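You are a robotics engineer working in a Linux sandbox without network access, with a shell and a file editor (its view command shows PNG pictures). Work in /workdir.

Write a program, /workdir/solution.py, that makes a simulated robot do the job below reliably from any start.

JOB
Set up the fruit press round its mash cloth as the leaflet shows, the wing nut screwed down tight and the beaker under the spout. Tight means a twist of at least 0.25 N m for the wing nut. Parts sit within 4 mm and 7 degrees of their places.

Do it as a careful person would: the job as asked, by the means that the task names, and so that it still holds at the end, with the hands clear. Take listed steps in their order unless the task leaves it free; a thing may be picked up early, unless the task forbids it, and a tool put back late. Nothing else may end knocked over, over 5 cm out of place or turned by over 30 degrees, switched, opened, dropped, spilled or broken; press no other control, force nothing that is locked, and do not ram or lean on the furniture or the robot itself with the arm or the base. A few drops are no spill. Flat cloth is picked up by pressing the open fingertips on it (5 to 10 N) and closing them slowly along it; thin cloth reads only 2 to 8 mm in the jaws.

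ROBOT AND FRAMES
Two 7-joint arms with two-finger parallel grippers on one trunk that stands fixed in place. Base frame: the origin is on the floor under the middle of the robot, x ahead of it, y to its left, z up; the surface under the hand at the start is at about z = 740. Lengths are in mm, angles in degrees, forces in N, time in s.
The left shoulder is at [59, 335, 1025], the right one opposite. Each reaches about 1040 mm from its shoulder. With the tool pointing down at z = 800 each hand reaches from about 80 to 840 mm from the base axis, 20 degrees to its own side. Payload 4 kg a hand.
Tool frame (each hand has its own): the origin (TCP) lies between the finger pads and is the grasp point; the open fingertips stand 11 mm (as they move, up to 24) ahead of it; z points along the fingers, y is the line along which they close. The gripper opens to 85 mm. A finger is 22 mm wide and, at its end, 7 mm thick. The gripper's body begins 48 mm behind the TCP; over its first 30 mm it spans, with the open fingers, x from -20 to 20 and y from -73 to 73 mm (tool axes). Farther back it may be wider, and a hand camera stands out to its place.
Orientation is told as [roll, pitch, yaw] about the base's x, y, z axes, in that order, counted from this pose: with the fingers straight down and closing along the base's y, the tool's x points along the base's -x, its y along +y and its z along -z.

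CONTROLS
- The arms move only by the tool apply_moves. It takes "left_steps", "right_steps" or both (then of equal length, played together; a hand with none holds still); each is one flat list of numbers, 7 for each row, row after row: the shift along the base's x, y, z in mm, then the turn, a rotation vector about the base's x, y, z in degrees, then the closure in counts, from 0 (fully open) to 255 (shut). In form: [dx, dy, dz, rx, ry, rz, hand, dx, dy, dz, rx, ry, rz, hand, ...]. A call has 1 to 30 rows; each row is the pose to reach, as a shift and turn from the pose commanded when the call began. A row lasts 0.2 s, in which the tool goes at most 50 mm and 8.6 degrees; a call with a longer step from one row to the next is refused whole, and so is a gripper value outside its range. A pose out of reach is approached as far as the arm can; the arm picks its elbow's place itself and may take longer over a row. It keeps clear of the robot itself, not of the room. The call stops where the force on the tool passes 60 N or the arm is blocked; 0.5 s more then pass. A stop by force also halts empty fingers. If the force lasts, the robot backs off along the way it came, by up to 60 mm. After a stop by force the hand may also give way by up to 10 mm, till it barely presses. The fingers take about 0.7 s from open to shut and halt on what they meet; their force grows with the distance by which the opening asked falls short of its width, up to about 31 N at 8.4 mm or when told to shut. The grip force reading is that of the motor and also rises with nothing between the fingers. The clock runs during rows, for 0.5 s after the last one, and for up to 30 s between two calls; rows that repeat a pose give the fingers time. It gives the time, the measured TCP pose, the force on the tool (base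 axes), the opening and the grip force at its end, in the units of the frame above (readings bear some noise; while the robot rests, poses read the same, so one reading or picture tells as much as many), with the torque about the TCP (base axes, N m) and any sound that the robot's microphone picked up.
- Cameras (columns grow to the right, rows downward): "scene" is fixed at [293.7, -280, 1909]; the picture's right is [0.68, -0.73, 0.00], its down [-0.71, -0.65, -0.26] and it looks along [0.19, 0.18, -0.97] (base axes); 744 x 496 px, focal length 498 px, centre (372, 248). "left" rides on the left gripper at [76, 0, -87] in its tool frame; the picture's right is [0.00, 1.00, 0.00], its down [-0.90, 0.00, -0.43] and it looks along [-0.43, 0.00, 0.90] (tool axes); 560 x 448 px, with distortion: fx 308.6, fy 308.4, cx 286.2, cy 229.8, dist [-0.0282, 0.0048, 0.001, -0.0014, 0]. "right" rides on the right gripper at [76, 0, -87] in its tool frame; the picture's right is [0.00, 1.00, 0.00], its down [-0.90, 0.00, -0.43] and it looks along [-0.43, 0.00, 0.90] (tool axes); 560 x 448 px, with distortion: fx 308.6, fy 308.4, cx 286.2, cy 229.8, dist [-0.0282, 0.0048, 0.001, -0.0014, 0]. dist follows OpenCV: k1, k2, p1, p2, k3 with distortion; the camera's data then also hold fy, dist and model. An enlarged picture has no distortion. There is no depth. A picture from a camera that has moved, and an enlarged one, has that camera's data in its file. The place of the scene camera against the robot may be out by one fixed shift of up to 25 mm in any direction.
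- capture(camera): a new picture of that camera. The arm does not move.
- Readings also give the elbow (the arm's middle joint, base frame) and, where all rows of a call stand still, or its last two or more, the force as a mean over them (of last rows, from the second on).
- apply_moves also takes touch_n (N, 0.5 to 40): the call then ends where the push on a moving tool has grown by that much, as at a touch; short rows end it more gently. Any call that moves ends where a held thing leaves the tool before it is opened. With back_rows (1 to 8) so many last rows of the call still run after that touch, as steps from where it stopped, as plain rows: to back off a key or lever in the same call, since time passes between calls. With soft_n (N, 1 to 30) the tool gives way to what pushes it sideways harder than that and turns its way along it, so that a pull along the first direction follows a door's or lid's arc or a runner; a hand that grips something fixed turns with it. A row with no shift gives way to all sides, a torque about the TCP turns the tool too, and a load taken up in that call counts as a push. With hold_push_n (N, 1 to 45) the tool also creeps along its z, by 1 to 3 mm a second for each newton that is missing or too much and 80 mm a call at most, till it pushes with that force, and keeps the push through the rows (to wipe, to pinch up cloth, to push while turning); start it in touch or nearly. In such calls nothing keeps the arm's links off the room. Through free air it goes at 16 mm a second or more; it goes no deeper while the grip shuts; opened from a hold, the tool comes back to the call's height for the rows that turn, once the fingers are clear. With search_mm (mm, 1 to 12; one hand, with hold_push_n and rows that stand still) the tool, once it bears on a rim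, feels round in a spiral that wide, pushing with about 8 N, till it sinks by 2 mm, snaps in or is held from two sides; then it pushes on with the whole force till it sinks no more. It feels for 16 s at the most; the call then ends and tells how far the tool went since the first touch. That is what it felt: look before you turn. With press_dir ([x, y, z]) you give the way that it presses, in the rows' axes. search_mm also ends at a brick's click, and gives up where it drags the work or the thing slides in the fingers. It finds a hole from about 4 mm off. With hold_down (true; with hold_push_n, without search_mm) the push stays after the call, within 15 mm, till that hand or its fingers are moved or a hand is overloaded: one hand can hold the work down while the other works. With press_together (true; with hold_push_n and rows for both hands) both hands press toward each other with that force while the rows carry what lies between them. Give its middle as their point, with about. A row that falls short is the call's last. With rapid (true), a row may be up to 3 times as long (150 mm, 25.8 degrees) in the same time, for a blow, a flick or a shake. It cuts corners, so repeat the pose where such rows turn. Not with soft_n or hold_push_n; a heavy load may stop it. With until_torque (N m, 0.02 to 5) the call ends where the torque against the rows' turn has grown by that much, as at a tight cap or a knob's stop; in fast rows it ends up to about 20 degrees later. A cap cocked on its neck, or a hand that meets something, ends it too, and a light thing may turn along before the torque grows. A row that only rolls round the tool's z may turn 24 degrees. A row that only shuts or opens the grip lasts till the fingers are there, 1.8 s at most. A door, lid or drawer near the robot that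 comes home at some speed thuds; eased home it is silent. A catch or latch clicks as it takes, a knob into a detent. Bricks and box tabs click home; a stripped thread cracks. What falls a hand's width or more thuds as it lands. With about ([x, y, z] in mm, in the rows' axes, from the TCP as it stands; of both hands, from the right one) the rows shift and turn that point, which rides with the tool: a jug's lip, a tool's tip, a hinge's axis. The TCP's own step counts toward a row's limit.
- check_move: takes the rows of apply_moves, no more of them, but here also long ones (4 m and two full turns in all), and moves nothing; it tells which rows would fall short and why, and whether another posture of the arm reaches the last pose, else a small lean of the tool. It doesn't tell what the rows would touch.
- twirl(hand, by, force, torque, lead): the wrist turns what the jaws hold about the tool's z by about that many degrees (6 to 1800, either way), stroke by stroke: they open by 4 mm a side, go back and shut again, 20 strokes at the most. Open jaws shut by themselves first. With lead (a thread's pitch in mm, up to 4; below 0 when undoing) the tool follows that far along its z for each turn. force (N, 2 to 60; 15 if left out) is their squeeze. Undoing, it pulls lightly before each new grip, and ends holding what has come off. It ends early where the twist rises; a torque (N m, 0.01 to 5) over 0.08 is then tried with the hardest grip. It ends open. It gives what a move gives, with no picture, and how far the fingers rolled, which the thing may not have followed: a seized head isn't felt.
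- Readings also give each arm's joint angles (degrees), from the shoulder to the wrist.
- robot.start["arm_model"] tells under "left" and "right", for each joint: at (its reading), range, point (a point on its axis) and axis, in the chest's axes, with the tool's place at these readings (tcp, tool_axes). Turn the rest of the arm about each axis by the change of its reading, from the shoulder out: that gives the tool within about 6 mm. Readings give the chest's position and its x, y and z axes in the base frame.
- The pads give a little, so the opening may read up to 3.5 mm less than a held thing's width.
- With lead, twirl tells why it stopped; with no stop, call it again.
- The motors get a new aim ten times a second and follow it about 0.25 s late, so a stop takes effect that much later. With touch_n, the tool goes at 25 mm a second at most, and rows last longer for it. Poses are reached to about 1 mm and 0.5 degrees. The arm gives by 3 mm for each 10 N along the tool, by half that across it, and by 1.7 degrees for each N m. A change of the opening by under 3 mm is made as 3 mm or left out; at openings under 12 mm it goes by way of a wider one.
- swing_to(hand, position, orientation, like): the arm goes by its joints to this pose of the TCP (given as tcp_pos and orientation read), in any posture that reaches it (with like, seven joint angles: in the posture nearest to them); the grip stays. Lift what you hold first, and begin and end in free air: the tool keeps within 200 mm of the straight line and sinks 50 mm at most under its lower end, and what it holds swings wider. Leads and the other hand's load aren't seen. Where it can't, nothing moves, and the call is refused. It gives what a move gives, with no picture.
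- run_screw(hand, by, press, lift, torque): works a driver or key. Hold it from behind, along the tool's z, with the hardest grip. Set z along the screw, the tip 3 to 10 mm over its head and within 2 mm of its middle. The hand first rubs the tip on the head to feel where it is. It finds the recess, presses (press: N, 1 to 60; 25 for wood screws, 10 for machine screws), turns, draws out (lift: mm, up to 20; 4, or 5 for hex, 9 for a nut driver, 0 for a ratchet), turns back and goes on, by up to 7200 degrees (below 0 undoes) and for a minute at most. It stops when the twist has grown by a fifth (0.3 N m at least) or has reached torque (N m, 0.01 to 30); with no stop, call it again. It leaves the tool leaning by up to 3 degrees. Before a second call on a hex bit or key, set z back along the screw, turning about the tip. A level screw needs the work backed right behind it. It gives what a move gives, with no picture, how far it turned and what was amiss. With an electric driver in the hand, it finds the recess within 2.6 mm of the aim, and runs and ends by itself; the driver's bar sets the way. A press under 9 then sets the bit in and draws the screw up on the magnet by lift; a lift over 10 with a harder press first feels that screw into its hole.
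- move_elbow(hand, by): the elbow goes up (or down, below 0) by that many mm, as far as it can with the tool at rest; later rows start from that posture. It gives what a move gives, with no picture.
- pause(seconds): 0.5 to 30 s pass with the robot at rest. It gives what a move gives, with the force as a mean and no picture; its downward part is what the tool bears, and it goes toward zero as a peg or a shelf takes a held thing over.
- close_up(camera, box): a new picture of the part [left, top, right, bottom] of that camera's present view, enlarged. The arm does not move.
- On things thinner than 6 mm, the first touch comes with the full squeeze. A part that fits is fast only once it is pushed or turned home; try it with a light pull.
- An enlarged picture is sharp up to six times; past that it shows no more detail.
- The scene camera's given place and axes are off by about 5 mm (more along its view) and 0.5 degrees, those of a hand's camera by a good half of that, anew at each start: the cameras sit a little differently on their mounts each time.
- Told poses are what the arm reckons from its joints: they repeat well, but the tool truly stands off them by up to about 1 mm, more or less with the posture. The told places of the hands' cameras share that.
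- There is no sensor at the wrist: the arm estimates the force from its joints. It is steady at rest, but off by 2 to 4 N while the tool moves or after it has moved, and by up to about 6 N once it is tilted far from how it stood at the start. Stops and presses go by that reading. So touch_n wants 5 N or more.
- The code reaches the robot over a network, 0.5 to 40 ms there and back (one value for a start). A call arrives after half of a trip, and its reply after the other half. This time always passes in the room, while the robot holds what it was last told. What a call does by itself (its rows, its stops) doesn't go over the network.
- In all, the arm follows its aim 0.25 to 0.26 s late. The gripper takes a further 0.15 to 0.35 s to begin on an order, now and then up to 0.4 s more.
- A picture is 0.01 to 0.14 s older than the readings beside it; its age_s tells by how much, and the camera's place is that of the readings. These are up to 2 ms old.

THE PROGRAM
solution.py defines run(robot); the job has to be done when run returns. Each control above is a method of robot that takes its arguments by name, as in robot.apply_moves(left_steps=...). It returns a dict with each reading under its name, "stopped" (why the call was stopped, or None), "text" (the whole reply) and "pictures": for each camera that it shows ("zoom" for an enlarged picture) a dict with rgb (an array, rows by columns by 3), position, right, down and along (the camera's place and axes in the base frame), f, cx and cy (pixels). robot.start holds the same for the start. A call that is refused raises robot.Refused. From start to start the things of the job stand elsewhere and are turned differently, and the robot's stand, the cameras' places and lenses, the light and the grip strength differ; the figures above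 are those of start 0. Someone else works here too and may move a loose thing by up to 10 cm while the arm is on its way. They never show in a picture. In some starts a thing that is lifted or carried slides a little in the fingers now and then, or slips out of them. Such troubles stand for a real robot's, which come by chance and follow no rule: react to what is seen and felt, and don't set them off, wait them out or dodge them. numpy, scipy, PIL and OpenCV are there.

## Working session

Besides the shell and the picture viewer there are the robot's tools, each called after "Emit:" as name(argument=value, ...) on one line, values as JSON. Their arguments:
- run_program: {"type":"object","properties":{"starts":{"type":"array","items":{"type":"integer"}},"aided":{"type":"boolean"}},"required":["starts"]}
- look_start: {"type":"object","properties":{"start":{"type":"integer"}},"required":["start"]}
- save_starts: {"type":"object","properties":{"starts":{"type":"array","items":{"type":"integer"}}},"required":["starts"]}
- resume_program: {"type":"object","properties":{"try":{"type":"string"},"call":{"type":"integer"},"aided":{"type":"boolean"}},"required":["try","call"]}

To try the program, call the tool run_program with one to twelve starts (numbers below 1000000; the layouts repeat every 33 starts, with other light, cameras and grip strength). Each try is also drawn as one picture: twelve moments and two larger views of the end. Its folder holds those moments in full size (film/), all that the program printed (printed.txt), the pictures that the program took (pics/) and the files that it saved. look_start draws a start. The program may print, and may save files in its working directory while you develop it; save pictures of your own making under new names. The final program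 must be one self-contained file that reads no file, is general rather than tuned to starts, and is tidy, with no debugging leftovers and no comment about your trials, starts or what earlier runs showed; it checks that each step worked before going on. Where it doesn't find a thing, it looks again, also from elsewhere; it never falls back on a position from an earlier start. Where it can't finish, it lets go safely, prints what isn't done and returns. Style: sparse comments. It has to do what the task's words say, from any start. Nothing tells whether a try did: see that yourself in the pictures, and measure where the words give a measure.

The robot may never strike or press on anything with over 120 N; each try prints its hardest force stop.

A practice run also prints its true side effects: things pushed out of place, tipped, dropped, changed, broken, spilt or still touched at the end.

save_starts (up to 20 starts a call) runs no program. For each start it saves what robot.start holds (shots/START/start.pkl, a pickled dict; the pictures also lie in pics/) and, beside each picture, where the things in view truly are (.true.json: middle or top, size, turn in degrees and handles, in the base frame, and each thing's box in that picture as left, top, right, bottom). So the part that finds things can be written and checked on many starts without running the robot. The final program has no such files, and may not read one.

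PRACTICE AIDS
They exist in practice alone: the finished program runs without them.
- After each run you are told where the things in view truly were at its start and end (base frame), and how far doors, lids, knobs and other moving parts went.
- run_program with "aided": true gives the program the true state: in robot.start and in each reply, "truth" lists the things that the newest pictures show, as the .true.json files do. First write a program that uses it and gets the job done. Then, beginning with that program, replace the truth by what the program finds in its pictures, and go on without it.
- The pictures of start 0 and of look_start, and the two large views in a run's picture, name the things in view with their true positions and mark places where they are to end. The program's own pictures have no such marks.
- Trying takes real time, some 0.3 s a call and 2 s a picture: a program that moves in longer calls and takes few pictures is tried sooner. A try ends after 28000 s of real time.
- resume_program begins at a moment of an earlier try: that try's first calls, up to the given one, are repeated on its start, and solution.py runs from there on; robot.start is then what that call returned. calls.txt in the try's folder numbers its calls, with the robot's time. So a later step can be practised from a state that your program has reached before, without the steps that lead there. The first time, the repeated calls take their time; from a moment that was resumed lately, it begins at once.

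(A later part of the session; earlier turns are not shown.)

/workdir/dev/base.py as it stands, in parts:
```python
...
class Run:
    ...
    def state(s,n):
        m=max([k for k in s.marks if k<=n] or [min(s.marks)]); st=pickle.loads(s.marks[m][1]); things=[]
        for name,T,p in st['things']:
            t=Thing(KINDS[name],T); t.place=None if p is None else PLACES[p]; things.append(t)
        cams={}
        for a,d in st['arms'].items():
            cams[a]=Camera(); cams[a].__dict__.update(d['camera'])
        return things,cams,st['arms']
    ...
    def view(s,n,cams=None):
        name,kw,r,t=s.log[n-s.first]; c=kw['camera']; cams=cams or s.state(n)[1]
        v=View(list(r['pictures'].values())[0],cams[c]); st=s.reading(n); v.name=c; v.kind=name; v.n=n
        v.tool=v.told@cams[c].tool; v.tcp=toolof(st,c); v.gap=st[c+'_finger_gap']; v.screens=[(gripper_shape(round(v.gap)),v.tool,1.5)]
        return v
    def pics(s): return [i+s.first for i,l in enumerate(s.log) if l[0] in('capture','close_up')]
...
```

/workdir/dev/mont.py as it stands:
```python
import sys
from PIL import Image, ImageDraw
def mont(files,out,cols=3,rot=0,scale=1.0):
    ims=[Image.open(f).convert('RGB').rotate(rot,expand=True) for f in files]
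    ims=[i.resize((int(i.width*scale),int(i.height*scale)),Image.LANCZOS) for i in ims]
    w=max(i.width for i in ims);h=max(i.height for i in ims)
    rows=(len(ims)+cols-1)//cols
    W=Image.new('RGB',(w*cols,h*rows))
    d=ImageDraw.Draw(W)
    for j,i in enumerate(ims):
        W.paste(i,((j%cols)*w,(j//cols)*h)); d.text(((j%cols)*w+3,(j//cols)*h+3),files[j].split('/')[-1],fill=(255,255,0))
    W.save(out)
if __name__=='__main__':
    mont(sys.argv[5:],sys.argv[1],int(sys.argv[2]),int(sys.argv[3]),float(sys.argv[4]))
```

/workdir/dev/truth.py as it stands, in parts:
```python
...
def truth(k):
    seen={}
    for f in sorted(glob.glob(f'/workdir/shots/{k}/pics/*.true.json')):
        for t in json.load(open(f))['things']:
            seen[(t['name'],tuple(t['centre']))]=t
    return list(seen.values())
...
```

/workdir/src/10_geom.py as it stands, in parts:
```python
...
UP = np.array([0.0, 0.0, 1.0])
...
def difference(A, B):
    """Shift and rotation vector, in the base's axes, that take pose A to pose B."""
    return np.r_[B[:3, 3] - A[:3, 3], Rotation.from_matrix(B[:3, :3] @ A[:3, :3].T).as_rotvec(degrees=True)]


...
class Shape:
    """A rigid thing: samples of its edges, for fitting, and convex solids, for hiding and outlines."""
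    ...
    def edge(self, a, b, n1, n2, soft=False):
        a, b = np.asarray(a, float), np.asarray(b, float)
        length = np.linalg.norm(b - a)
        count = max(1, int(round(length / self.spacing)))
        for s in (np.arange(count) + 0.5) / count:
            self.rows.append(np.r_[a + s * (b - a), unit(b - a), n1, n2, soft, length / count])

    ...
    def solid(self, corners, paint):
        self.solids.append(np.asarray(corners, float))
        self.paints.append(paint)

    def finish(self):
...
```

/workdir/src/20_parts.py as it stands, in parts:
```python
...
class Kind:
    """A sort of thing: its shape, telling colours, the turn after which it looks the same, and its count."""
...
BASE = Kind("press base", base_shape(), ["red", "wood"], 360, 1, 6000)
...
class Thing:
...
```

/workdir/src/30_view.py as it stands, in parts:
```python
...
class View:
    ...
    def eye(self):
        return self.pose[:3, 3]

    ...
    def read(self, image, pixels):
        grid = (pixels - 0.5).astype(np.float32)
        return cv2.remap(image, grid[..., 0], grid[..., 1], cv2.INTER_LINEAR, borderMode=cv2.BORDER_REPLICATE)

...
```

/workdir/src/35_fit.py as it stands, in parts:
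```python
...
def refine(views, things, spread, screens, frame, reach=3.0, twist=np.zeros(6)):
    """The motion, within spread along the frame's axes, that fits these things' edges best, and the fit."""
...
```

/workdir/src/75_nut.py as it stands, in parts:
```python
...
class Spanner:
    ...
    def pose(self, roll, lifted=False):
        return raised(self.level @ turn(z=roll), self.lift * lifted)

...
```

```bash
cd /workdir && cat src/60_scene.py src/70_handle.py src/75_nut.py src/80_job.py
```

```text
# ---------------------------------------------------------------- getting about and knowing where things are

class Setback(Exception):
    """Something did not go as meant; the step is begun afresh."""


class Workplace:
    """The two arms and what is known of the things on the table."""

    def __init__(self, robot):
        self.rig = Rig(robot)
        self.arms = {arm.side: arm for arm in self.rig.arms}
        self.things = [Thing(UNSEEN, shift(z=TABLE))]
        self.rng = np.random.default_rng(0)

    def of_kind(self, kind):
        return [thing for thing in self.things if thing.kind is kind]

    @property
    def base(self):
        return self.of_kind(BASE)[0]

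    @property
    def assembly(self):
        return [thing for thing in self.things if thing.kind is BASE or thing.place]

    @property
    def solid_things(self):
        return [thing for thing in self.things if thing.kind is not UNSEEN]

    def park(self, arm):
        if not arm.parked:
            self.go(arm, tool_pose((400, 570 * arm.side, 1080), 140 * arm.side))
            arm.parked = True
        if arm.wound_up:
            arm.unwind()

    def travel(self, arm, pose):
        self.park(self.arms[-arm.side])
        if arm.wound_up:
            self.park(arm)
        self.go(arm, pose)

    def go(self, arm, pose):
        balls = hand_balls(arm.gap, arm.load and arm.load.shape, arm.hold)
        obstacles = [thing for thing in self.things if thing is not arm.load]
        route = plan_route(arm.side, arm.course, to_course(arm.side, pose), balls, obstacles, self.rng)
        if route is None:
            raise Setback("no clear way for the arm")
        arm.parked = False
        trouble = arm.play(arm.paced(route, 32 if arm.load else 45) + [pose])
        note(f"    go {arm.name} {arm.reading('joint angles')} {self.rig.readings['clock']}")  # dev
        if trouble:
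            raise Setback(f"the arm was stopped: {trouble}")
        arm.lift_elbow()
        arm.take_bearing()

    def viewpoints(self, arm, target, distance, spin=180.0, slant=0.0):
        """Poses from which the hand can look at the target, those nearest this spin and slant first."""
        angles = np.array(list(itertools.product(range(0, 360, 15), range(45, 140, 9))))
        poses = np.array([viewpoint(target, distance, *pair) for pair in angles])
        strains = strain(arm.side, poses)
        spins = 180 - arm.side * posture(arm.side, poses)[3]
        costs = np.abs(spins - spin) / 50 + np.abs(np.abs(angles[:, 1] - 90) - slant) / 15 + strains ** 2
        order = [k for k in np.argsort(costs) if strains[k] < 0.85 and arm.side * poses[k, 1, 3] > -330][:40]
        if not order:
            return []
        balls = hand_balls(OPEN, arm.load and arm.load.shape, arm.hold)
        gaps = clearance(arm.side, poses[order], balls, [thing for thing in self.things if thing is not arm.load])
        return poses[order][gaps >= ROOMY - 1]

    def look_at(self, arm, target, distance, spin=180.0, slant=0.0):
        """A list with a view of the target, empty if the arm cannot get one."""
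        for pose in self.viewpoints(arm, np.asarray(target, float), distance, spin, slant)[:3]:
            try:
                self.travel(arm, pose)
                return [arm.look()]
            except Setback:
                arm.aim = arm.pose
        return []

    def table_views(self, variant=0):
        views = []
        for arm in self.arms.values():
            for x, y, spin in ((470, 440, 180), (750, 400, 130), (790, 110, 200), (470, 130, 250)):
                spin = 180 + arm.side * wrap(spin - 180 + 110 * variant, 280)
                views += self.look_at(arm, (x, arm.side * y, TABLE), 450, spin, 12 * (variant % 3))
        for view in views:
            view.learn_cast()
        return views

    def base_views(self, arms):
        return [view for arm in arms for spin in (100, 0, -100)
                for view in self.look_at(arm, self.base.pose[:3, 3] + 110 * UP, 330, 180 + arm.side * spin, 25)]

    def missing(self, kind):
        return kind.count - len(self.of_kind(kind))

    def colours_of(self, views, thing):
        screens = [other for other in self.solid_things if not (thing.kind is STAPLE and other.kind is HOLDER)]
        return colour_fit(views, thing.kind, thing.pose, screens_of(screens, thing))

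    def find_loose(self, views):
        for kind in LOOSE:
            self.things += find(views, kind, self.missing(kind), self.solid_things)
        for holder, x in itertools.product(self.of_kind(HOLDER), (-32, 32)):
            staple = Thing(STAPLE, holder.pose @ shift(x, 0, 30.3))
            known = any(alike(STAPLE, staple.pose, other.pose) for other in self.of_kind(STAPLE))
            if self.missing(STAPLE) and not known and self.colours_of(views, staple)[0] > 0.15:
                self.things.append(staple)

    def refresh(self, views):
        """Forgets the loose things that these views show to be gone, and finds those that are missing."""
        for thing in list(self.things):
            if thing.kind in (STAPLE, *LOOSE) and not thing.place and self.colours_of(views, thing)[1] > 0.5:
                fit = 1.0 if thing.kind is STAPLE else settle(views, thing, screens_of(self.things, thing))
                if fit * self.colours_of(views, thing)[0] < 0.7 * thing.kind.least_score:
                    note(f"gone: {thing.kind.name} {thing.pose[:3, 3]} e{fit:.2f} c{self.colours_of(views, thing)}")  # dev
                    self.things.remove(thing)
        self.find_loose(views)

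    def look_again(self, arm, near):
        views = [view for spin in (130, 230) for view in self.look_at(arm, np.r_[near[:2], TABLE], 380, spin, 10)]
        self.refresh(views)
        for variant in range(3):
            if any(self.missing(kind) for kind in (STAPLE, *LOOSE)):
                self.refresh(self.table_views(variant))

    def survey(self):
        """Finds everything and learns how the hand cameras sit."""
        views = []
        for variant in range(3):
            views += self.table_views(variant)
            self.things += find(views, BASE, 1, [])
            if not self.missing(BASE):
                break
        else:
            raise Setback("the press base is not in sight")
        views += self.base_views(self.rig.arms[::-1])
        calibrate(views, [self.base])
        self.things += find_leaflet(views, self.solid_things)
        self.find_loose(views)
        calibrate(views, [thing for thing in self.solid_things if thing.kind not in (LEAFLET, STAPLE)])
        for variant in (1, 2):
            if any(self.missing(kind) for kind in (LEAFLET, STAPLE, *LOOSE)):
                views = self.table_views(variant)
                self.things += find_leaflet(views, self.solid_things) if self.missing(LEAFLET) else []
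                self.find_loose(views)
        self.things = self.solid_things
        for arm in self.arms.values():  # dev
            note(arm.name, difference(np.eye(4), arm.camera.mount))  # dev
        for thing in self.things:  # dev
            note(thing.kind.name, thing.pose[:3, 3].round(1), round(heading(thing.pose), 1), round(tilt(thing.pose), 2))  # dev


# ---------------------------------------------------------------- taking parts and putting them down

HELD = np.array([0.6, 0.5, 0.6, 0.8, 1.2, 0.8])
SLID = np.array([3.0, 1.0, 3.0, 1.5, 6.0, 2.0])
STEADY = np.array([2.0, 2.0, 0.3, 0.06, 0.06, 0.5])
SEATED = np.array([2.0, 2.0, 2.0, 3.0, 3.0, 3.0])
LEVEL = np.array([2.0, 2.0, 0.2, 0.2, 0.2, 3.0])


class Handler(Workplace):
    def pictures(self, arm, thing):
        """The hand's view, and an enlarged one as well if the thing is small."""
        views = [arm.look()]
        if thing.kind is STAPLE:
            pose = views[0].tool @ arm.hold if thing is arm.load else thing.pose
            views.append(arm.look(apply(pose, (0, 0, -12)), 32))
        return views

    def confirm(self, arm, thing):
        """Fits a thing that is about to be taken to a fresh view; raises if it is not there."""
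        views, screens = self.pictures(arm, thing), screens_of(self.things, thing)
        before = thing.pose
        fit = settle(views, thing, screens, ON_TABLE * [0.4, 0.4, 3, 3, 3, 0.5], 2.5)
        colours, _ = self.colours_of(views[:1], thing)
        note(f"confirm {thing.kind.name} {difference(before, thing.pose)} e{fit:.2f} c{colours:.2f}")  # dev
        sketch(views, [thing], "confirm")  # dev
        if fit < 0.3 or colours < (0.05 if thing.kind in (NUT, STAPLE) else 0.3):
            thing.pose = before
            raise Setback(f"the {thing.kind.name} is not where it was")
        return views[0]

    def take(self, thing, move):
        arm, grip = self.arms[move.side], move.grip
        on_thing = inverse(thing.pose) @ move.source @ grip.pose
        arm.ask_gap(pick_opening(arm.side, thing.pose @ on_thing, grip.width, self.things)[1])
        self.travel(arm, raised(thing.pose @ on_thing, LIFT))
        view = self.confirm(arm, thing)
        aim = thing.pose @ on_thing @ inverse(view.tool) @ arm.pose
        if arm.glide(raised(aim, 32), 8) or arm.glide(aim, 5, touch_n=8):
            raise Setback(f"the fingers met something beside the {thing.kind.name}")
        arm.set_gap(grip.width - 3.5 if thing.kind is BEAKER else 0)
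        note(f"  gripped gap {arm.gap} of {grip.width} force {arm.force} off {difference(aim, arm.pose)}")  # dev
        if not -4.5 < arm.gap - grip.width < 3:
            raise Setback(f"the fingers did not close on the {thing.kind.name}")
        thing.pose = move.source = thing.pose @ on_thing @ inverse(grip.pose)
        arm.load, arm.grip, arm.hold, arm.grasp = thing, grip, inverse(grip.pose), inverse(grip.pose)
        if arm.glide(raised(aim, 25), 5) or arm.glide(raised(aim, LIFT), 10):
            raise Setback(f"the {thing.kind.name} did not come up")
        arm.take_bearing()
        self.check_hold(arm, self.pictures(arm, thing))

    def check_hold(self, arm, views):
        """Measures anew how the load sits in the fingers, in which it may have slid."""
        thing, tool, screens = arm.load, views[0].tool, screens_of(self.things, arm.load)
        pads = tool @ shift(z=fingertip(arm.gap) - 6)
        swung = [nudge(pads, [0, 0, 0, 0, angle, 0]) @ tool @ arm.grasp for angle in range(-30, 31, 5)]
        slid = sweep(views[:1], thing.shape, swung, tool[:3, [0, 2]].T, 14, 2.0, screens)
        options = []
        for thing.pose, spread, doubt in ((tool @ arm.grasp, HELD, 0), (slid, SLID, 0.06)):
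            motion, fit = refine(views, [thing], spread, screens, pads, 2.0)
            options.append((fit - doubt, motion @ thing.pose))
        fit, thing.pose = max(options, key=lambda option: option[0])
        arm.hold = inverse(tool) @ thing.pose
        note(f"  hold {difference(np.eye(4), arm.hold @ arm.grip.pose)} e{options[0][0]:.2f}/{options[1][0]:.2f} gap {arm.gap} f {arm.force}")  # dev
        if fit < 0.2 or arm.gap < arm.grip.width - 4.5:
            raise Setback(f"the {thing.kind.name} is not in the fingers")
        if np.abs(difference(np.eye(4), arm.hold @ inverse(arm.grasp))).max() > 2.5:
            arm.grasp = arm.hold

    def check_assembly(self, views, but=None):
        """Lets the map follow any shift of the press over the table that these views show."""
        parts = [thing for thing in self.assembly if thing is not but]
        frame = self.base.pose @ shift(z=CLOTH_TOP)
        motion, fit = refine(views, parts, STEADY, screens_of([t for t in self.things if t not in parts]), frame, 2.5)
        step = difference(frame, motion @ frame)
        note(f"  assembly {step} e{fit:.2f}")  # dev
        if fit < 0.25:
            raise Setback("the press is not where it was")
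        level = moved(frame, step * [1, 1, 0, 0, 0, 1]) @ inverse(frame)
        for thing in parts:
            thing.pose = level @ thing.pose

    def between_lugs(self, views, goal):
        """A staple's goal, moved to the middle between the two holes as these views show them."""
        lugs = [Thing(LUG, self.base.pose @ turn(z=90 - 90 * np.sign((inverse(self.base.pose) @ goal)[1, 3]))
                      @ shift(*LUG_HOLE * [k, 1], TRAY_FLOOR + LUG_TOP)) for k in (1, -1)]
        before = np.array([lug.pose[:3, 3] for lug in lugs])
        for lug in lugs:
            settle(views, lug, screens_of(self.of_kind(STAPLE)), ON_TABLE * [0.2, 0.2, 1, 1, 1, 0.1], 1.5)
        after = np.array([lug.pose[:3, 3] for lug in lugs])
        note("  lugs", apply(inverse(self.base.pose), after).ravel())  # dev
        a, b = before[1] - before[0], after[1] - after[0]
        return moved(goal, np.r_[(after - before).mean(0), np.degrees(np.cross(unit(a), unit(b))) * 0.5 * UP])

    def sight(self, arm, goal, place):
        """The aim that would bring the load to its goal, as the hand's camera now sees the two."""
        views = self.pictures(arm, arm.load)
        self.check_hold(arm, views)
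        if place:
            self.check_assembly(views)
            goal = self.base.pose @ goal
            if place.kind is STAPLE:
                goal = self.between_lugs(views, goal)
        sketch(views, self.assembly + [arm.load], "sight")  # dev
        return goal @ inverse(arm.load.pose) @ arm.pose

    def line_up(self, arm, spot, goal, place):
        """Brings the load over its seat; gives the aim at which it would sit there."""
        for attempt in range(3):
            arm.take_bearing()
            seat = self.sight(arm, goal, place)
            error = difference(arm.aim @ arm.hold, shift(*spot.way_in[-1]) @ seat @ arm.hold)
            note(f"  line up {error} lag {difference(arm.aim, arm.pose)}")  # dev
            if np.abs(error).max() < 1.5 or attempt == 2:
                return seat
            arm.glide(shift(*spot.way_in[-1]) @ seat, 3)

    def lower(self, arm, spot, seat, force):
        """Lowers the load till it bears; tells how far above the seat that was."""
        top = arm.aim[2, 3] - seat[2, 3]
        heights = [top] + [z for z in (*range(46, 12, -4), 12, 10, 8, 6, 4, 2, 0.5, -1, -1) if z < top - 1]
        stopped = arm.play([shift(*spot.at_height(z)) @ seat for z in heights], touch_n=force)
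        note(f"  lowered: {(stopped or '')[:18]} left {arm.pose[2, 3] - seat[2, 3]:.1f} force {arm.force} lag {difference(arm.aim, arm.pose)}")  # dev
        return arm.pose[2, 3] - seat[2, 3]

    def put(self, arm, spot, goal, place=None):
        thing = arm.load
        self.travel(arm, shift(*spot.way_in[0]) @ goal @ inverse(arm.hold))
        if place:
            goal = inverse(self.base.pose) @ goal
        seat = self.sight(arm, goal, place)
        for offset in spot.way_in[1:]:
            if arm.glide(shift(*offset) @ seat, 5, touch_n=10):
                raise Setback(f"the {thing.kind.name} met something on its way in")
        for miss in ((0, 0), (1, 0), (-1, 0), (0, 1), (0, -1)):
            seat = self.line_up(arm, spot, goal, place)
            mark("lower")  # dev
            if self.lower(arm, spot, self.base.pose @ shift(*miss) @ inverse(self.base.pose) @ seat, 9) < 2.5:
                break
            arm.glide(shift(*spot.way_in[-1]) @ seat, 5)
        else:
            raise Setback(f"the {thing.kind.name} does not go into its place")
        note("  seat error", difference(arm.pose @ arm.hold, self.sight(arm, goal, place) @ arm.hold))  # dev
        thing.pose = self.base.pose @ goal if place else goal
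        self.let_go(arm, spot.slack)

    def let_go(self, arm, slack):
        arm.set_gap(arm.grip.width + 2 * slack)
        arm.load = None
        way = way_out(arm.side, arm.pose, arm.gap, self.things)[1]
        note(f"  let go: gap {arm.gap} force {arm.force} way {way}")  # dev
        start = arm.aim
        if arm.play([shift(*(share * way)) @ start for share in (0.04, 0.1, 0.18, 0.3, 0.45, 0.65, 0.85, 1, 1)]):
            raise Setback("the hand was caught on its way out")
        arm.take_bearing()

    def verify(self, arm, thing, place):
        """Looks how a part sits; tells its shift and turn from its place."""
        views = self.pictures(arm, thing)
        self.check_assembly(views, thing)
        screens, meant = screens_of(self.things, thing), thing.pose
        fit = settle(views, thing, screens, SEATED, 2.5)
        sketch(views, self.assembly + [thing], "verify")  # dev
        local = inverse(self.base.pose) @ thing.pose
        error = min((difference(place.pose @ same, local) for same in likenesses(thing.kind)), key=np.linalg.norm)
        thing.pose = meant
        level = settle(views, thing, screens, LEVEL, 2.5)
        note(f"VERIFY {place.name} {error} e{fit:.2f} level {difference(inverse(self.base.pose) @ meant, inverse(self.base.pose) @ thing.pose)} e{level:.2f}")  # dev
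        return error


# ---------------------------------------------------------------- screwing the nut down

SPANNER_GAP = 48.0
NUT_SEAT = LAYER + 54
ON_SPINDLE = np.array([0.4, 0.4, 5.0, 0.3, 0.3, 8.0])


class Spanner:
    """The half-open fingers astride the nut's hub: rolled about the tool's axis, they push on both wings."""

    def __init__(self, side, axis, lean):
        self.side, self.lean = side, lean
        self.lift = 30 + 0.55 * lean
        self.level = tool_pose(axis + (NUT_SEAT + 12) * UP, bearing(side, axis) + 180, lean)
        self.level = self.level @ shift(z=6 - fingertip(SPANNER_GAP))
        worst = strain(side, np.array([self.pose(0), self.pose(0, True)])).max()
        self.cost = (lean / 20) ** 2 + 2 * worst ** 2 + 10 * max(worst - 0.9, 0)

    def pose(self, roll, lifted=False):
        return raised(self.level @ turn(z=roll), self.lift * lifted)

    def rolls(self, start, end, step, lifted=False):
        return [self.pose(roll, lifted) for roll in np.linspace(start, end, int(abs(end - start) / step) + 2)]

    def meets_wings(self, nut):
        """The roll, early in the wrist's range, at which the fingers come to the wings."""
        return wrap(heading(self.level) - heading(nut.pose) + 57 + 10, 180) - 10


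class Fitter(Handler):
    def locate_nut(self, arm, nut):
        """Fits the nut's turn and height on the spindle to a fresh view; tells the height."""
        views = [arm.look()]
        self.check_assembly(views, nut)
        screens, foot = screens_of(self.things, nut), self.base.pose
        poses = [foot @ shift(z=NUT_SEAT + z) @ turn(z=yaw) for z in (0, 4, 8, 12) for yaw in range(0, 180, 5)]
        nut.pose = sweep(views, nut.shape, poses, np.eye(3)[:2], 0, 1.5, screens)
        fit = settle(views, nut, screens, ON_SPINDLE, 2.0)
        sketch(views, self.assembly + [nut], "nut")  # dev
        note(f"  nut at {(inverse(foot) @ nut.pose)[:3, 3]} yaw {heading(nut.pose):.0f} e{fit:.2f}")  # dev
        if fit < 0.3:
            raise Setback("the wing nut is not on the spindle")
        return nut.pose[2, 3] - TABLE

    def choose_spanner(self):
        return min((Spanner(side, self.base.pose[:3, 3], lean) for side in self.arms for lean in range(0, 29, 2)),
                   key=lambda spanner: spanner.cost + 0.2 * self.arms[spanner.side].parked)

    def stroke(self, arm, spanner, start):
        """One stroke from above the nut and back; tells whether the nut is tight, and the roll reached."""
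        if arm.glide(spanner.pose(start), 5, touch_n=8):
            arm.glide(spanner.pose(start, True), 8)
            raise Setback("the fingers landed on the wing nut")
        tight = arm.play(spanner.rolls(start, 105, 22), until_torque=0.3)
        roll = start + (heading(inverse(spanner.pose(start)) @ arm.aim) + 30) % 360 - 30
        note(f"  stroke {start:.0f}..{roll:.0f} {(tight or '')[:18]} F {arm.force} T {arm.reading('wrist_torque')} lag {difference(arm.aim, arm.pose)} {arm.reading('joint angles')} {self.rig.readings['clock']}")  # dev
        if tight:
            arm.play(spanner.rolls(roll, roll - 15, 8))
            slack = np.array(arm.reading("wrist_torque"))
            note("   slack", slack, arm.force)  # dev
            tight = arm.play(spanner.rolls(roll - 15, roll + 45, 2.5), until_torque=0.6)
            roll += heading(inverse(spanner.pose(roll)) @ arm.aim)
            note(f"  slow ..{roll:.0f} {(tight or '')[:200]} F {arm.force} T {arm.reading('wrist_torque')} lag {difference(arm.aim, arm.pose)} {self.rig.readings['clock']}")  # dev
        back = spanner.rolls(roll, roll - 25, 13)
        rise = [raised(back[-1], spanner.lift * share) for share in (0.2, 0.6, 1, 1)]
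        if arm.play(back + rise + ([] if tight else spanner.rolls(roll - 25, roll - 215, 22, True))):
            raise Setback("the hand was caught at the wing nut")
        return bool(tight), roll

    def screw_down(self, nut):
        spanner = self.choose_spanner()
        arm = self.arms[spanner.side]
        note(f"=== screw {arm.name} lean {spanner.lean} cost {spanner.cost:.2f}")  # dev
        arm.ask_gap(SPANNER_GAP)
        self.travel(arm, raised(spanner.pose(spanner.meets_wings(nut) - 45, True), 10))
        self.locate_nut(arm, nut)
        spanner = Spanner(arm.side, self.base.pose[:3, 3], spanner.lean)
        start = spanner.meets_wings(nut) - 35
        arm.glide(spanner.pose(start, True), 8)
        for _ in range(24):
            tight, roll = self.stroke(arm, spanner, start)
            if tight:
                return self.locate_nut(arm, nut) < NUT_SEAT + 4
            start = roll - 215
            if _ % 3 == 0: self.locate_nut(arm, nut); note("   meets", spanner.meets_wings(nut), start + 35)  # dev
        return False


# ---------------------------------------------------------------- the job

class Job(Fitter):
    def open_places(self, step):
        return [place for place in step if not any(thing.place is place for thing in self.things)]

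    def choose(self, places):
        """The next part, place and move, such that the step's other place is also served well."""
        parts = [thing for thing in self.of_kind(places[0].kind) if not thing.place]
        if not parts:
            raise Setback(f"no {places[0].name} is in sight")
        sides = {side: 0.2 * arm.parked for side, arm in self.arms.items()}
        moves = {(thing, place): choose_move(thing, spot_of(place, self.base.pose), self.things, sides)
                 for thing in parts for place in places}
        costs = {pair: move.cost if move else 12.0 for pair, move in moves.items()}
        pairs = min((list(zip(chosen, order)) for chosen in itertools.permutations(parts, min(len(parts), len(places)))
                     for order in itertools.permutations(places)), key=lambda pairs: sum(costs[pair] for pair in pairs))
        thing, place = min(pairs, key=costs.get)
        return thing, place, moves[thing, place]

    def serve(self, places):
        thing, place, move = self.choose(places)
        if move is None:
            raise Setback("no move")
        arm = self.arms[move.side]
        note(f"=== {place.name} {arm.name} cost {move.cost:.1f} width {move.grip.width} lean {180 - tilt(move.source @ move.grip.pose):.0f} clock {self.rig.readings['clock']}")  # dev
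        try:
            self.take(thing, move)
        except Setback as setback:
            note(setback)  # dev
            if arm.load or "where" not in str(setback):
                raise
            return self.look_again(arm, thing.pose[:3, 3])
        self.put(arm, spot_of(place, self.base.pose), move.target, place)
        self.verify(arm, thing, place)
        thing.place = place
        if thing.kind is NUT:
            mark("nut")  # dev
            note("tight", self.screw_down(thing))

    def work(self):
        for step in STEPS:
            while self.open_places(step):
                mark("step")  # dev
                self.serve(self.open_places(step))
```

```bash
cd /workdir && cat dev/mk.sh dev/rec.py dev/e3.py dev/res.py dev/sk.py dev/calls.py dev/t_plan.py dev/t_find.py dev/base.py
```

```text
#!/bin/bash
# usage: mk.sh experiment.py  -> solution.py
cd /workdir; cat src/*.py dev/rec.py "$@" > solution.py
import pickle, time, traceback, os, base64, zlib, sys
class Recorder:
    def __init__(s, robot):
        s._r=robot; s.start=robot.start; s.Refused=robot.Refused; s.log=[('start',{},robot.start,0)]; s.t0=time.time(); s.n=0
    def __getattr__(s, name):
        def f(**kw):
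            s.n+=1
            try: r=getattr(s._r,name)(**kw)
            except s.Refused as e:
                s.log.append((name,kw,('refused',str(e)),time.time()-s.t0)); raise
            s.log.append((name,kw,r,time.time()-s.t0)); return r
        return f
    def dump(s): pickle.dump(s.log,open('log.pkl','wb'))
KINDS={k.name:k for k in (BASE,LEAFLET,BASKET,HOLDER,BOARD,BLOCK,PLATE,BEAKER,NUT,STAPLE,UNSEEN)}
PLACES=[p for st in STEPS for p in st]
DEV={'job':None,'marks':{},'rec':None}
def state_of(job):
    T=job.things
    arms={a.name:dict(closure=a.closure,aim=a.aim,hold=a.hold,grasp=a.grasp,parked=a.parked,load=T.index(a.load) if a.load in T else None,
        grip=a.grip and (a.grip.pose,a.grip.width,a.grip.cost),camera=dict(a.camera.__dict__)) for a in job.rig.arms}
    return pickle.dumps(dict(things=[(t.kind.name,t.pose,PLACES.index(t.place) if t.place else None) for t in T],arms=arms,readings={k:v for k,v in job.rig.readings.items() if k!='pictures'}))
def restore(job,blob):
    st=pickle.loads(blob); job.things=[]
    for n,T,p in st['things']:
        t=Thing(KINDS[n],T); t.place=None if p is None else PLACES[p]; job.things.append(t)
    job.rig.readings=st['readings']
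    for a in job.rig.arms:
        d=dict(st['arms'][a.name]); a.camera.__dict__.update(d.pop('camera')); l=d.pop('load'); g=d.pop('grip')
        a.__dict__.update(d); a.load=None if l is None else job.things[l]; a.grip=g and Grip(*g)
def _note(*a):
    with open('notes.txt','a') as f: print(f"[{DEV['rec'].n}]",*a,file=f)
def _mark(name):
    if DEV['job'] is not None:
        DEV['marks'][DEV['rec'].n]=(name,state_of(DEV['job'])); _note('MARK',name)
def _sketch(views,things,name):
    for j,v in enumerate(views):
        s=1.5; im=cv2.resize(v.rgb,None,fx=s,fy=s,interpolation=cv2.INTER_CUBIC)
        for k,t in enumerate(things):
            idx=v.visible(t.shape,t.pose,screens_of(things,t))
            for q in v.project(apply(t.pose,t.shape.points[idx]))*s-0.5:
                cv2.circle(im,(int(q[0]*16),int(q[1]*16)),12,(255,255,0) if k==len(things)-1 else (0,255,255),-1,cv2.LINE_AA,4)
        cv2.imwrite(f"sk_{DEV['rec'].n:03d}_{name}{j}.jpg",im[...,::-1],[1,88])
def recorded(fn):
    def run(robot):
        global note,mark,sketch
        r=DEV['rec']=Recorder(robot); r.n=globals().get('FIRST_CALL',0); note,mark,sketch=_note,_mark,_sketch
        init=Workplace.__init__
        def spy(self,robot):
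            if 'STATE' in globals(): robot.start=dict(pickle.loads(zlib.decompress(base64.b64decode(STATE)))['readings'])
            init(self,robot); DEV['job']=self
            if 'STATE' in globals(): restore(self,zlib.decompress(base64.b64decode(STATE)))
        Workplace.__init__=spy
        try: fn(r)
        except Exception: traceback.print_exc(file=sys.stdout); _note(traceback.format_exc())
        finally:
            r.dump(); pickle.dump(DEV['marks'],open('marks.pkl','wb')); print('calls',r.n,'real time',round(time.time()-r.t0),'cpu',round(time.process_time()))
    return run
def exp(robot):
    job=Job(robot)
    if 'STATE' not in globals(): job.survey()
    job.work()
run=recorded(exp)
# usage: res.py RUNDIR CALL exp.py -> solution.py that resumes from that mark
import sys,pickle,base64,zlib,subprocess
run,call,exp=sys.argv[1],int(sys.argv[2]),sys.argv[3]
m=pickle.load(open(run+'/marks.pkl','rb'))
subprocess.run(['/workdir/dev/mk.sh',exp])
open('/workdir/solution.py','a').write(f"\nFIRST_CALL={call}\nSTATE={base64.b64encode(zlib.compress(m[call][1]))!r}\n")
print(m[call][0])
import sys,glob
sys.path.insert(0,'/workdir/dev')
from mont import mont
run=glob.glob(f'/workdir/runs/{sys.argv[1]}*')[0]
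fs=[f for a in sys.argv[3:] for f in sorted(glob.glob(f'{run}/sk_{a}*'))]
n=len(fs); cols=1 if n==1 else 2 if n<=4 else 3 if n<=9 else 4
mont(fs,'/tmp/a.png',cols,0,float(sys.argv[2]))
exec(open('/workdir/dev/base.py').read())
R=Run(sys.argv[1]); a,b=int(sys.argv[2]),int(sys.argv[3]); full=len(sys.argv)>4
for n in range(a,b+1):
    if n-R.first>=len(R.log): break
    name,kw,r,t=R.log[n-R.first]
    if isinstance(r,tuple): print(n,name,r); continue
    if 'left_tcp_pos' not in r: print(n,name); continue
    s='left' if 'left_steps' in kw or kw.get('hand')=='left' else 'right'
    st=np.array(kw.get(s+'_steps',[0]*7)).reshape(-1,7)
    print(n,name,s[0],len(st),st[-1].round(1),{k:v for k,v in kw.items() if 'steps' not in k},'->',r[s+'_tcp_pos'],r[s+'_orientation'],'F',r[s+'_force'],'T',r[s+'_wrist_torque'],'g',r[s+'_finger_gap'],r['clock'],(r['stopped'] or '')[:30])
    if full: print(st[:,:3].round(1).tolist()); print('   ',r['text'][:900])
exec(open('/workdir/dev/base.py').read())
def world(k):
    things=[Thing(KK[n],T) for n,T in tposes(k)]
    return things
for k in map(int,sys.argv[1:]):
    things=world(k); base=[t for t in things if t.kind is BASE][0]; out=[]; t0=time.time()
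    for step in STEPS:
        todo=list(step)
        while todo:
            best=None
            for p in todo:
                for t in things:
                    if t.kind is p.kind and t.place is None:
                        m=choose_move(t,spot_of(p,base.pose),things,{1:0,-1:0},best[0].cost if best else np.inf)
                        if m: best=(m,p,t)
            if best is None:
                p=todo[0]; c=[t for t in things if t.kind is p.kind and t.place is None]
                t=c[0] if c else Thing(p.kind,np.eye(4)); 
                if not c: things.append(t)
                out.append(f'{p.name[:5]}:'+('NONE' if c else '?'))
            else:
                m,p,t=best; T=m.target@m.grip.pose
                out.append(f"{p.name[:5]}:{'L' if m.side>0 else 'R'}{m.cost:.1f}/{180-tilt(T):.0f}"+(f'w{m.grip.width}' if p.kind in(STAPLE,) or m.grip.width==80 else ''))
            t.pose=base.pose@p.pose; t.place=p; todo.remove(p)
    print(k,' '.join(out),f'{time.time()-t0:.0f}s',flush=True)
exec(open('/workdir/dev/base.py').read())
for k in map(int,sys.argv[1:]):
    views=load_views(f'runs/009_start{k}'); t0=time.time()
    for v in views: v.learn_cast()
    quiet=lambda *a:None
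    note=quiet
    things=find(views[:8],BASE,1,[]); calibrate(views,things)
    note=print
    things+=find_leaflet(views,things)
    for kind in (BASKET, HOLDER, BOARD, PLATE, BLOCK, BEAKER, NUT):
        note=print if kind is NUT else quiet
        things += find(views, kind, kind.count, things)
    calibrate(views,[t for t in things if t.kind is not LEAFLET])
    print(k,len(things),time.time()-t0,[difference(np.eye(4),c.mount) for c in dict.fromkeys(v.camera for v in views)])
    for n,T in tposes(k):
        c=[min((difference(T@s,t.pose) for s in likenesses(t.kind)),key=lambda d:np.abs(d).sum()) for t in things if t.kind is KK[n]]
        if n!='staple': print('   ',n,min(c,key=lambda d:np.abs(d).sum())[[0,1,5]].round(1) if c else None,end='')
    print()
import sys,pickle,json,glob,time
for f in sorted(glob.glob('/workdir/src/*.py')): exec(compile(open(f).read(),f,'exec'))
np.set_printoptions(suppress=True,linewidth=200,precision=2)
sys.path.insert(0,'/workdir/dev')
from truth import truth
NAMES={'press base':('base',(0,27.5)),'basket half':('basket',(-32.5,0)),'half board':('board',(-27.5,0)),'notched block':('block',(0,0)),'pressure plate':('plate',(0,0)),'juice beaker':('beaker',(0,0)),'wing nut':('nut',(0,0)),'staple block':('holder',(0,0)),'locking staple':('staple',(0,0))}
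def tpose(t):
    n,o=NAMES[t['name']]
    return n,shift(*t['centre'][:2],t['foot_top_z'][0]+(22 if n=='staple' else 0))@turn(z=t['yaw'])@shift(*o)
def tposes(k): return [tpose(t) for t in truth(k) if t['name'] in NAMES]
def save(ims,out,cols=2):
    ims=[np.dstack([i]*3) if i.ndim==2 else i for i in ims]
    w=max(i.shape[1] for i in ims);h=max(i.shape[0] for i in ims)
    rows=(len(ims)+cols-1)//cols
    W=np.zeros((h*rows,w*cols,3),np.uint8)
    for j,i in enumerate(ims): W[(j//cols)*h:(j//cols)*h+i.shape[0],(j%cols)*w:(j%cols)*w+i.shape[1]]=i
    cv2.imwrite(out,W[...,::-1])
def overlay(v,items,col=(0,255,255),s=1,im=None):
    if im is None: im=cv2.resize(v.rgb,None,fx=s,fy=s,interpolation=cv2.INTER_CUBIC)
    for sh,T in items:
        idx=v.visible(sh,T)
        for q in v.project(apply(T,sh.points[idx]))*s-0.5:
            cv2.circle(im,(int(q[0]*16),int(q[1]*16)),10,col,-1,cv2.LINE_AA,4)
    return im
def toolof(st,c):
    T=shift(*st[c+'_tcp_pos']); T[:3,:3]=Rotation.from_euler('xyz',st[c+'_orientation'],degrees=True).as_matrix()@DOWNWARD; return T
def start_views(k):
    st=pickle.load(open(f'/workdir/shots/{k}/start.pkl','rb')); V=[]
    for c in ('left','right'):
        v=View(st['pictures'][c],Camera()); v.tool=toolof(st,c); v.screens=[(gripper_shape(85),v.tool,3.)]; v.learn_cast(); V.append(v)
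    return V

KK=dict(base=BASE,basket=BASKET,board=BOARD,block=BLOCK,plate=PLATE,beaker=BEAKER,nut=NUT,holder=HOLDER,staple=STAPLE)

def load_views(run,cams=None):
    L=pickle.load(open(run+'/log.pkl','rb')); V=[]; st=L[0][2]; cams=cams or {c:Camera() for c in('left','right','scene')}
    for n,kw,r,t in L[1:]:
        if isinstance(r,tuple): continue
        if 'clock' in r: st=r
        if n in('capture','close_up'):
            c=kw['camera']; v=View(list(r['pictures'].values())[0],cams[c]); v.kind=n; v.name=c
            if c!='scene':
                v.tool=toolof(st,c); v.gap=st[c+'_finger_gap']; v.screens=[(gripper_shape(round(v.gap)),v.tool,3.)]
            V.append(v)
    return V

KINDS={k.name:k for k in (BASE,LEAFLET,BASKET,HOLDER,BOARD,BLOCK,PLATE,BEAKER,NUT,STAPLE,UNSEEN)}
PLACES=[p for st in STEPS for p in st]
def rundir(r): return glob.glob(f'/workdir/runs/{r}*')[0]
class Run:
    def __init__(s,r):
        s.dir=rundir(r); s.log=pickle.load(open(s.dir+'/log.pkl','rb')); s.marks=pickle.load(open(s.dir+'/marks.pkl','rb'))
        src=open(s.dir+'/solution.py').read(); s.first=int(src.split('FIRST_CALL=')[1].split()[0]) if '\nFIRST_CALL=' in src else 0
    def state(s,n):
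        m=max([k for k in s.marks if k<=n] or [min(s.marks)]); st=pickle.loads(s.marks[m][1]); things=[]
        for name,T,p in st['things']:
            t=Thing(KINDS[name],T); t.place=None if p is None else PLACES[p]; things.append(t)
        cams={}
        for a,d in st['arms'].items():
            cams[a]=Camera(); cams[a].__dict__.update(d['camera'])
        return things,cams,st['arms']
    def reading(s,n):
        for name,kw,r,t in s.log[:n-s.first+1][::-1]:
            if not isinstance(r,tuple) and 'left_tcp_pos' in r: return r
    def view(s,n,cams=None):
        name,kw,r,t=s.log[n-s.first]; c=kw['camera']; cams=cams or s.state(n)[1]
        v=View(list(r['pictures'].values())[0],cams[c]); st=s.reading(n); v.name=c; v.kind=name; v.n=n
        v.tool=v.told@cams[c].tool; v.tcp=toolof(st,c); v.gap=st[c+'_finger_gap']; v.screens=[(gripper_shape(round(v.gap)),v.tool,1.5)]
        return v
    def pics(s): return [i+s.first for i,l in enumerate(s.log) if l[0] in('capture','close_up')]
def draw(v,things,s=2,box=None):
    im=cv2.resize(v.rgb,None,fx=s,fy=s,interpolation=cv2.INTER_CUBIC)
    for k,t in enumerate(things):
        idx=v.visible(t.shape,t.pose,screens_of(things,t))
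        for q in v.project(apply(t.pose,t.shape.points[idx]))*s-0.5:
            cv2.circle(im,(int(q[0]*16),int(q[1]*16)),14,(255,255,0) if k==len(things)-1 else (0,255,255),-1,cv2.LINE_AA,4)
    if box is not None: im=im[int(box[1]*s):int(box[3]*s),int(box[0]*s):int(box[2]*s)]
    return im
```

View /workdir/start0/pics/000_scene.png

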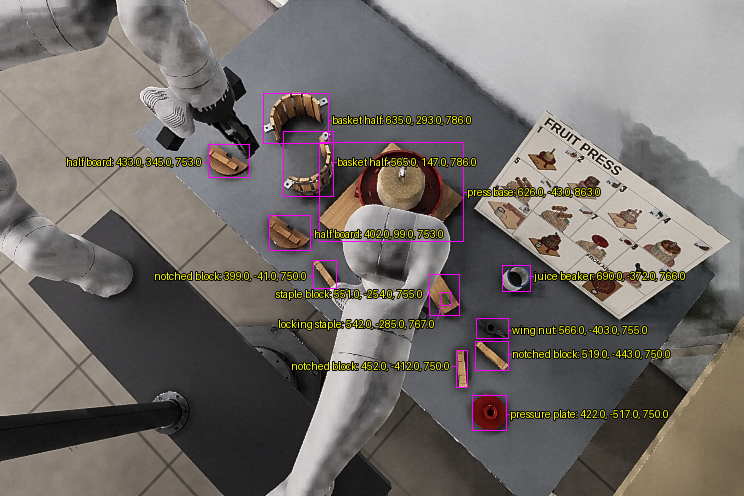

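```bash
cd /workdir && ls runs && tail -40 runs/019_start2/notes.txt && cat dev/truth.py && python -c "
import sys; sys.path.insert(0,'dev')
from truth import truth
for t in truth(2): print(t)"
```

```text
002_start0
003_start0
004_start0
005_start0
006_start0
007_start0
008_start2
009_start1
009_start10
009_start11
009_start2
010_start2
011_start2
012_start2
013_start2
014_start2
015_start2
016_start2
017_start2
018_start2
019_start2
[333]   line up [-0.34 -0.4  -0.07 -0.13 -0.05  0.56] lag [ 0.1  -0.02 -0.25 -0.03  0.26 -0.01]
[333] MARK lower
[334]   lowered: stopped in row 6 ( left 4.8 force [-1.4 -0.7  0.2] lag [ 0.35  0.32 -0.    0.1   0.31 -0.07]
[336]   hold [ 0.79  0.22 -2.16  0.13 -0.5   0.33] e0.72/0.75 gap 50.0 f [-1.3 -0.7 -0.2]
[336]   assembly [-0.1   0.24  0.02  0.   -0.   -0.01] e0.82
[336]   line up [ 0.01 -0.09  0.21 -0.1  -0.11  0.03] lag [ 0.31  0.22 -0.13  0.07  0.21 -0.05]
[336] MARK lower
[337]   lowered:  left 4.5 force [-1.8 -1.   6.9] lag [ 0.61  0.63  5.54  0.21  0.19 -0.09]
[339]   hold [ 0.92  0.2  -2.29  0.1  -0.5   0.36] e0.56/0.75 gap 50.0 f [-1.6 -0.1  0. ]
[339]   assembly [ 0.04 -0.04  0.01  0.   -0.    0.01] e0.82
[339]   line up [-0.23 -0.04 -0.01 -0.03 -0.11  0.08] lag [ 0.69  0.09 -0.25  0.12  0.23 -0.05]
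[339] MARK lower
[340]   lowered:  left 4.7 force [-1.9 -0.2  6.1] lag [ 0.78  0.8   5.75  0.19  0.21 -0.14]
[342]   hold [ 0.8   0.21 -2.15  0.11 -0.57  0.35] e0.71/0.75 gap 50.0 f [-1.4 -0.7 -0.3]
[342]   assembly [ 0.05 -0.02  0.02  0.   -0.01 -0.  ] e0.82
[342]   line up [ 0.3  -0.17  0.28 -0.09 -0.2   0.03] lag [ 0.    0.35 -0.11  0.07  0.18 -0.09]
[342] MARK lower
[343]   lowered:  left 4.5 force [-1.7 -1.   5.3] lag [ 0.46  0.27  5.49  0.11  0.07 -0.03]
[345]   hold [ 0.91  0.21 -2.14  0.09 -0.85  0.38] e0.71/0.74 gap 50.0 f [-1.1 -0.1 -1.8]
[345]   assembly [-0.04 -0.11  0.01  0.   -0.   -0.01] e0.81
[345]   line up [-0.33 -0.06 -0.33 -0.1  -0.19 -0.02] lag [ 0.04 -0.46  0.06  0.01  0.08 -0.08]
[345] MARK lower
[346]   lowered:  left 4.8 force [-1.1 -0.5  4.9] lag [ 0.82  0.5   5.76  0.16  0.14 -0.08]
[347] Traceback (most recent call last):
  File "solution.py", line 1842, in run
    try: fn(r)
         ~~^^^
  File "solution.py", line 1857, in exp
    job.work()
    ~~~~~~~~^^
  File "solution.py", line 1789, in work
    self.serve(self.open_places(step))
    ~~~~~~~~~~^^^^^^^^^^^^^^^^^^^^^^^^
  File "solution.py", line 1778, in serve
    self.put(arm, spot_of(place, self.base.pose), move.target, place)
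    ~~~~~~~~^^^^^^^^^^^^^^^^^^^^^^^^^^^^^^^^^^^^^^^^^^^^^^^^^^^^^^^^^
  File "solution.py", line 1627, in put
    raise Setback(f"the {thing.kind.name} does not go into its place")
<run_path>.Setback: the beaker does not go into its place

import json,glob
def truth(k):
    seen={}
    for f in sorted(glob.glob(f'/workdir/shots/{k}/pics/*.true.json')):
        for t in json.load(open(f))['things']:
            seen[(t['name'],tuple(t['centre']))]=t
    return list(seen.values())
if __name__=='__main__':
    ab={'press base':'P','basket half':'K','locking staple':'s','half board':'H','notched block':'b','pressure plate':'pl','juice beaker':'J','wing nut':'N','staple block':'SB'}
    for k in range(20):
        T=truth(k)
        print(k,' '.join(f"{ab.get(t['name'],t['name'])}({t['centre'][0]:.0f},{t['centre'][1]:.0f},{t['yaw']:.0f}{'' if not t['tilt'] else ' T%d'%t['tilt']})" for t in sorted(T,key=lambda t:t['name']) if t['name']!='locking staple'))
{'name': 'press base', 'centre': [516.0, 35.0, 863.0], 'size': [230.0, 275.0, 246.0], 'yaw': 91.0, 'tilt': 0, 'foot_top_z': [740.0, 986.0], 'box': [291, 206, 433, 345]}
{'name': 'basket half', 'centre': [599.0, 227.0, 786.0], 'size': [62.0, 168.0, 92.0], 'yaw': 94.0, 'tilt': 0, 'foot_top_z': [740.0, 832.0]}
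{'name': 'locking staple', 'centre': [603.0, -146.0, 767.0], 'size': [30.0, 6.0, 38.0], 'yaw': -117.0, 'tilt': 0, 'foot_top_z': [748.0, 786.0], 'box': [382, 194, 394, 201]}
{'name': 'basket half', 'centre': [442.0, 443.0, 786.0], 'size': [62.0, 168.0, 92.0], 'yaw': -15.0, 'tilt': 0, 'foot_top_z': [740.0, 832.0], 'box': [213, 404, 246, 454]}
{'name': 'locking staple', 'centre': [574.0, -203.0, 767.0], 'size': [30.0, 6.0, 38.0], 'yaw': -117.0, 'tilt': 0, 'foot_top_z': [748.0, 786.0], 'box': [406, 187, 418, 194]}
{'name': 'half board', 'centre': [408.0, 237.0, 753.0], 'size': [54.0, 110.0, 26.0], 'yaw': -5.0, 'tilt': 0, 'foot_top_z': [740.0, 766.0], 'box': [316, 348, 358, 388]}
{'name': 'half board', 'centre': [607.0, 417.0, 753.0], 'size': [54.0, 110.0, 26.0], 'yaw': -121.0, 'tilt': 0, 'foot_top_z': [740.0, 766.0], 'box': [204, 336, 229, 383]}
{'name': 'notched block', 'centre': [399.0, -132.0, 750.0], 'size': [80.0, 14.0, 20.0], 'yaw': -153.0, 'tilt': 0, 'foot_top_z': [740.0, 760.0], 'box': [425, 251, 459, 267]}
{'name': 'notched block', 'centre': [730.0, -102.0, 750.0], 'size': [80.0, 14.0, 20.0], 'yaw': -68.0, 'tilt': 0, 'foot_top_z': [740.0, 760.0], 'box': [333, 167, 351, 196]}
{'name': 'notched block', 'centre': [535.0, -416.0, 750.0], 'size': [80.0, 14.0, 20.0], 'yaw': -131.0, 'tilt': 0, 'foot_top_z': [740.0, 760.0]}
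{'name': 'notched block', 'centre': [453.0, -191.0, 750.0], 'size': [80.0, 14.0, 20.0], 'yaw': 11.0, 'tilt': 0, 'foot_top_z': [740.0, 760.0], 'box': [427, 218, 457, 240]}
{'name': 'pressure plate', 'centre': [454.0, -289.0, 750.0], 'size': [74.0, 74.0, 20.0], 'yaw': 59.0, 'tilt': 0, 'foot_top_z': [740.0, 760.0], 'box': [452, 191, 481, 218]}
{'name': 'juice beaker', 'centre': [735.0, -333.0, 766.0], 'size': [50.0, 50.0, 52.0], 'yaw': 54.0, 'tilt': 0, 'foot_top_z': [740.0, 792.0], 'box': [392, 110, 412, 136]}
{'name': 'wing nut', 'centre': [611.0, -306.0, 755.0], 'size': [80.0, 27.0, 30.0], 'yaw': -90.0, 'tilt': 0, 'foot_top_z': [740.0, 770.0], 'box': [417, 155, 431, 171]}
{'name': 'staple block', 'centre': [588.0, -175.0, 755.0], 'size': [116.0, 40.0, 30.0], 'yaw': -117.0, 'tilt': 0, 'foot_top_z': [740.0, 770.0], 'box': [376, 183, 424, 213]}
```

```bash
cd /workdir && cat > /tmp/t1.py <<'EOF'
exec(open('/workdir/dev/base.py').read())
R=Run('011'); things,cams,_=R.state(31)
views=[R.view(n,cams) for n in R.pics() if n<=31]
base=[t for t in things if t.kind is BASE][0]
R2=Run('019'); th2,c2,_=R2.state(319)
v2=[R2.view(n,c2) for n in R2.pics() if n>325][:3]
print(len(views),len(v2))
# board edges one by one
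for name,a,b,n1 in (('front',(-115,-165),(115,-165),(0,-1,0)),('back',(115,110),(-115,110),(0,1,0)),('right',(115,-165),(115,110),(1,0,0)),('left',(-115,110),(-115,-165),(-1,0,0))):
    s=Shape(3.0); s.edge((*a,13),(*b,13),np.array(n1,float),UP); s.solid(np.array([[0,0,-50],[1,0,-50],[0,1,-50],[0,0,-49.]]),'wood'); s.finish()
    k=Kind('e',s,[],360,0,0); t=Thing(k,base.pose.copy())
    m,f=refine(views,[t],np.array([3,3,3,.01,.01,.01]),[(x.shape,x.pose,-1.5) for x in things],base.pose,2.0)
    print(name,difference(np.eye(4),inverse(base.pose)@m@base.pose),f)
print(base.pose[:3,3])
EOF
python /tmp/t1.py; python dev/sk.py 019 1.0 324 330
```

```text
14 3
front [-0.    0.11 -0.65  0.   -0.    0.  ] 0.9105030935328415
back [-0.    0.69 -1.39 -0.   -0.    0.  ] 0.7745770489691156
right [ 1.   -0.01 -3.67 -0.    0.    0.  ] 0.8177388821941589
left [-0.27 -0.   -0.5   0.   -0.   -0.  ] 0.8513576517723194
[489.18  34.67 739.78]
```

```bash
cd /workdir && ls runs/019_start2 | head -50; grep -n "" runs/019_start2/notes.txt | sed -n '/beaker/,+14p' | head -50
```

```text
calls.txt
film
film.png
log.pkl
marks.pkl
notes.txt
pics
printed.txt
sk_272_nut0.jpg
sk_277_nut0.jpg
sk_287_nut0.jpg
sk_297_nut0.jpg
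sk_307_nut0.jpg
sk_319_nut0.jpg
sk_322_confirm0.jpg
sk_330_sight0.jpg
sk_333_sight0.jpg
sk_336_sight0.jpg
sk_339_sight0.jpg
sk_342_sight0.jpg
sk_345_sight0.jpg
solution.py
40:[319] === beaker right cost 2.8 width 49.5 lean 8 clock 616.3
41:[320]     go right [15.7, 64.6, 55.0, 55.6, -57.1, 78.2, -98.8] 624.6
42:[321] elbow 53 [2.7, 57.6, 17.1, 54.6, -23.5, 66.3, -113.0] [ 0.11 -0.39 -0.13  0.22 -0.04 -0.06] 626.7
43:[322] confirm beaker [-0.17  0.78  0.31  0.   -0.    0.41] e0.61 c0.73
44:[325]   gripped gap 50.0 of 49.5 force [-0.6 -2.5  1.5] off [-0.15  0.02 -0.12  0.19 -0.01 -0.45]
45:[328]   hold [ 0.83  0.11 -2.24  0.12 -0.35  0.23] e0.54/0.77 gap 50.0 f [-1.3  0.8 -2.2]
46:[329]     go right [29.3, 70.2, 1.3, 25.8, -7.8, 88.4, -57.0] 640.9
47:[330]   hold [ 0.56  0.15 -1.95 -0.12 -0.45 -0.18] e0.53/0.72 gap 50.0 f [-0.4 -0.8 -1.1]
48:[330]   assembly [-1.36 -0.27  0.2   0.01 -0.01  0.12] e0.77
49:[333]   hold [ 0.77  0.22 -2.15  0.09 -0.46  0.31] e0.73/0.76 gap 50.0 f [-1.2 -0.4 -0.9]
50:[333]   assembly [-0.2  -0.26  0.03  0.   -0.    0.  ] e0.81
51:[333]   line up [-0.34 -0.4  -0.07 -0.13 -0.05  0.56] lag [ 0.1  -0.02 -0.25 -0.03  0.26 -0.01]
52:[333] MARK lower
53:[334]   lowered: stopped in row 6 ( left 4.8 force [-1.4 -0.7  0.2] lag [ 0.35  0.32 -0.    0.1   0.31 -0.07]
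54:[336]   hold [ 0.79  0.22 -2.16  0.13 -0.5   0.33] e0.72/0.75 gap 50.0 f [-1.3 -0.7 -0.2]
89:<run_path>.Setback: the beaker does not go into its place
90:
```

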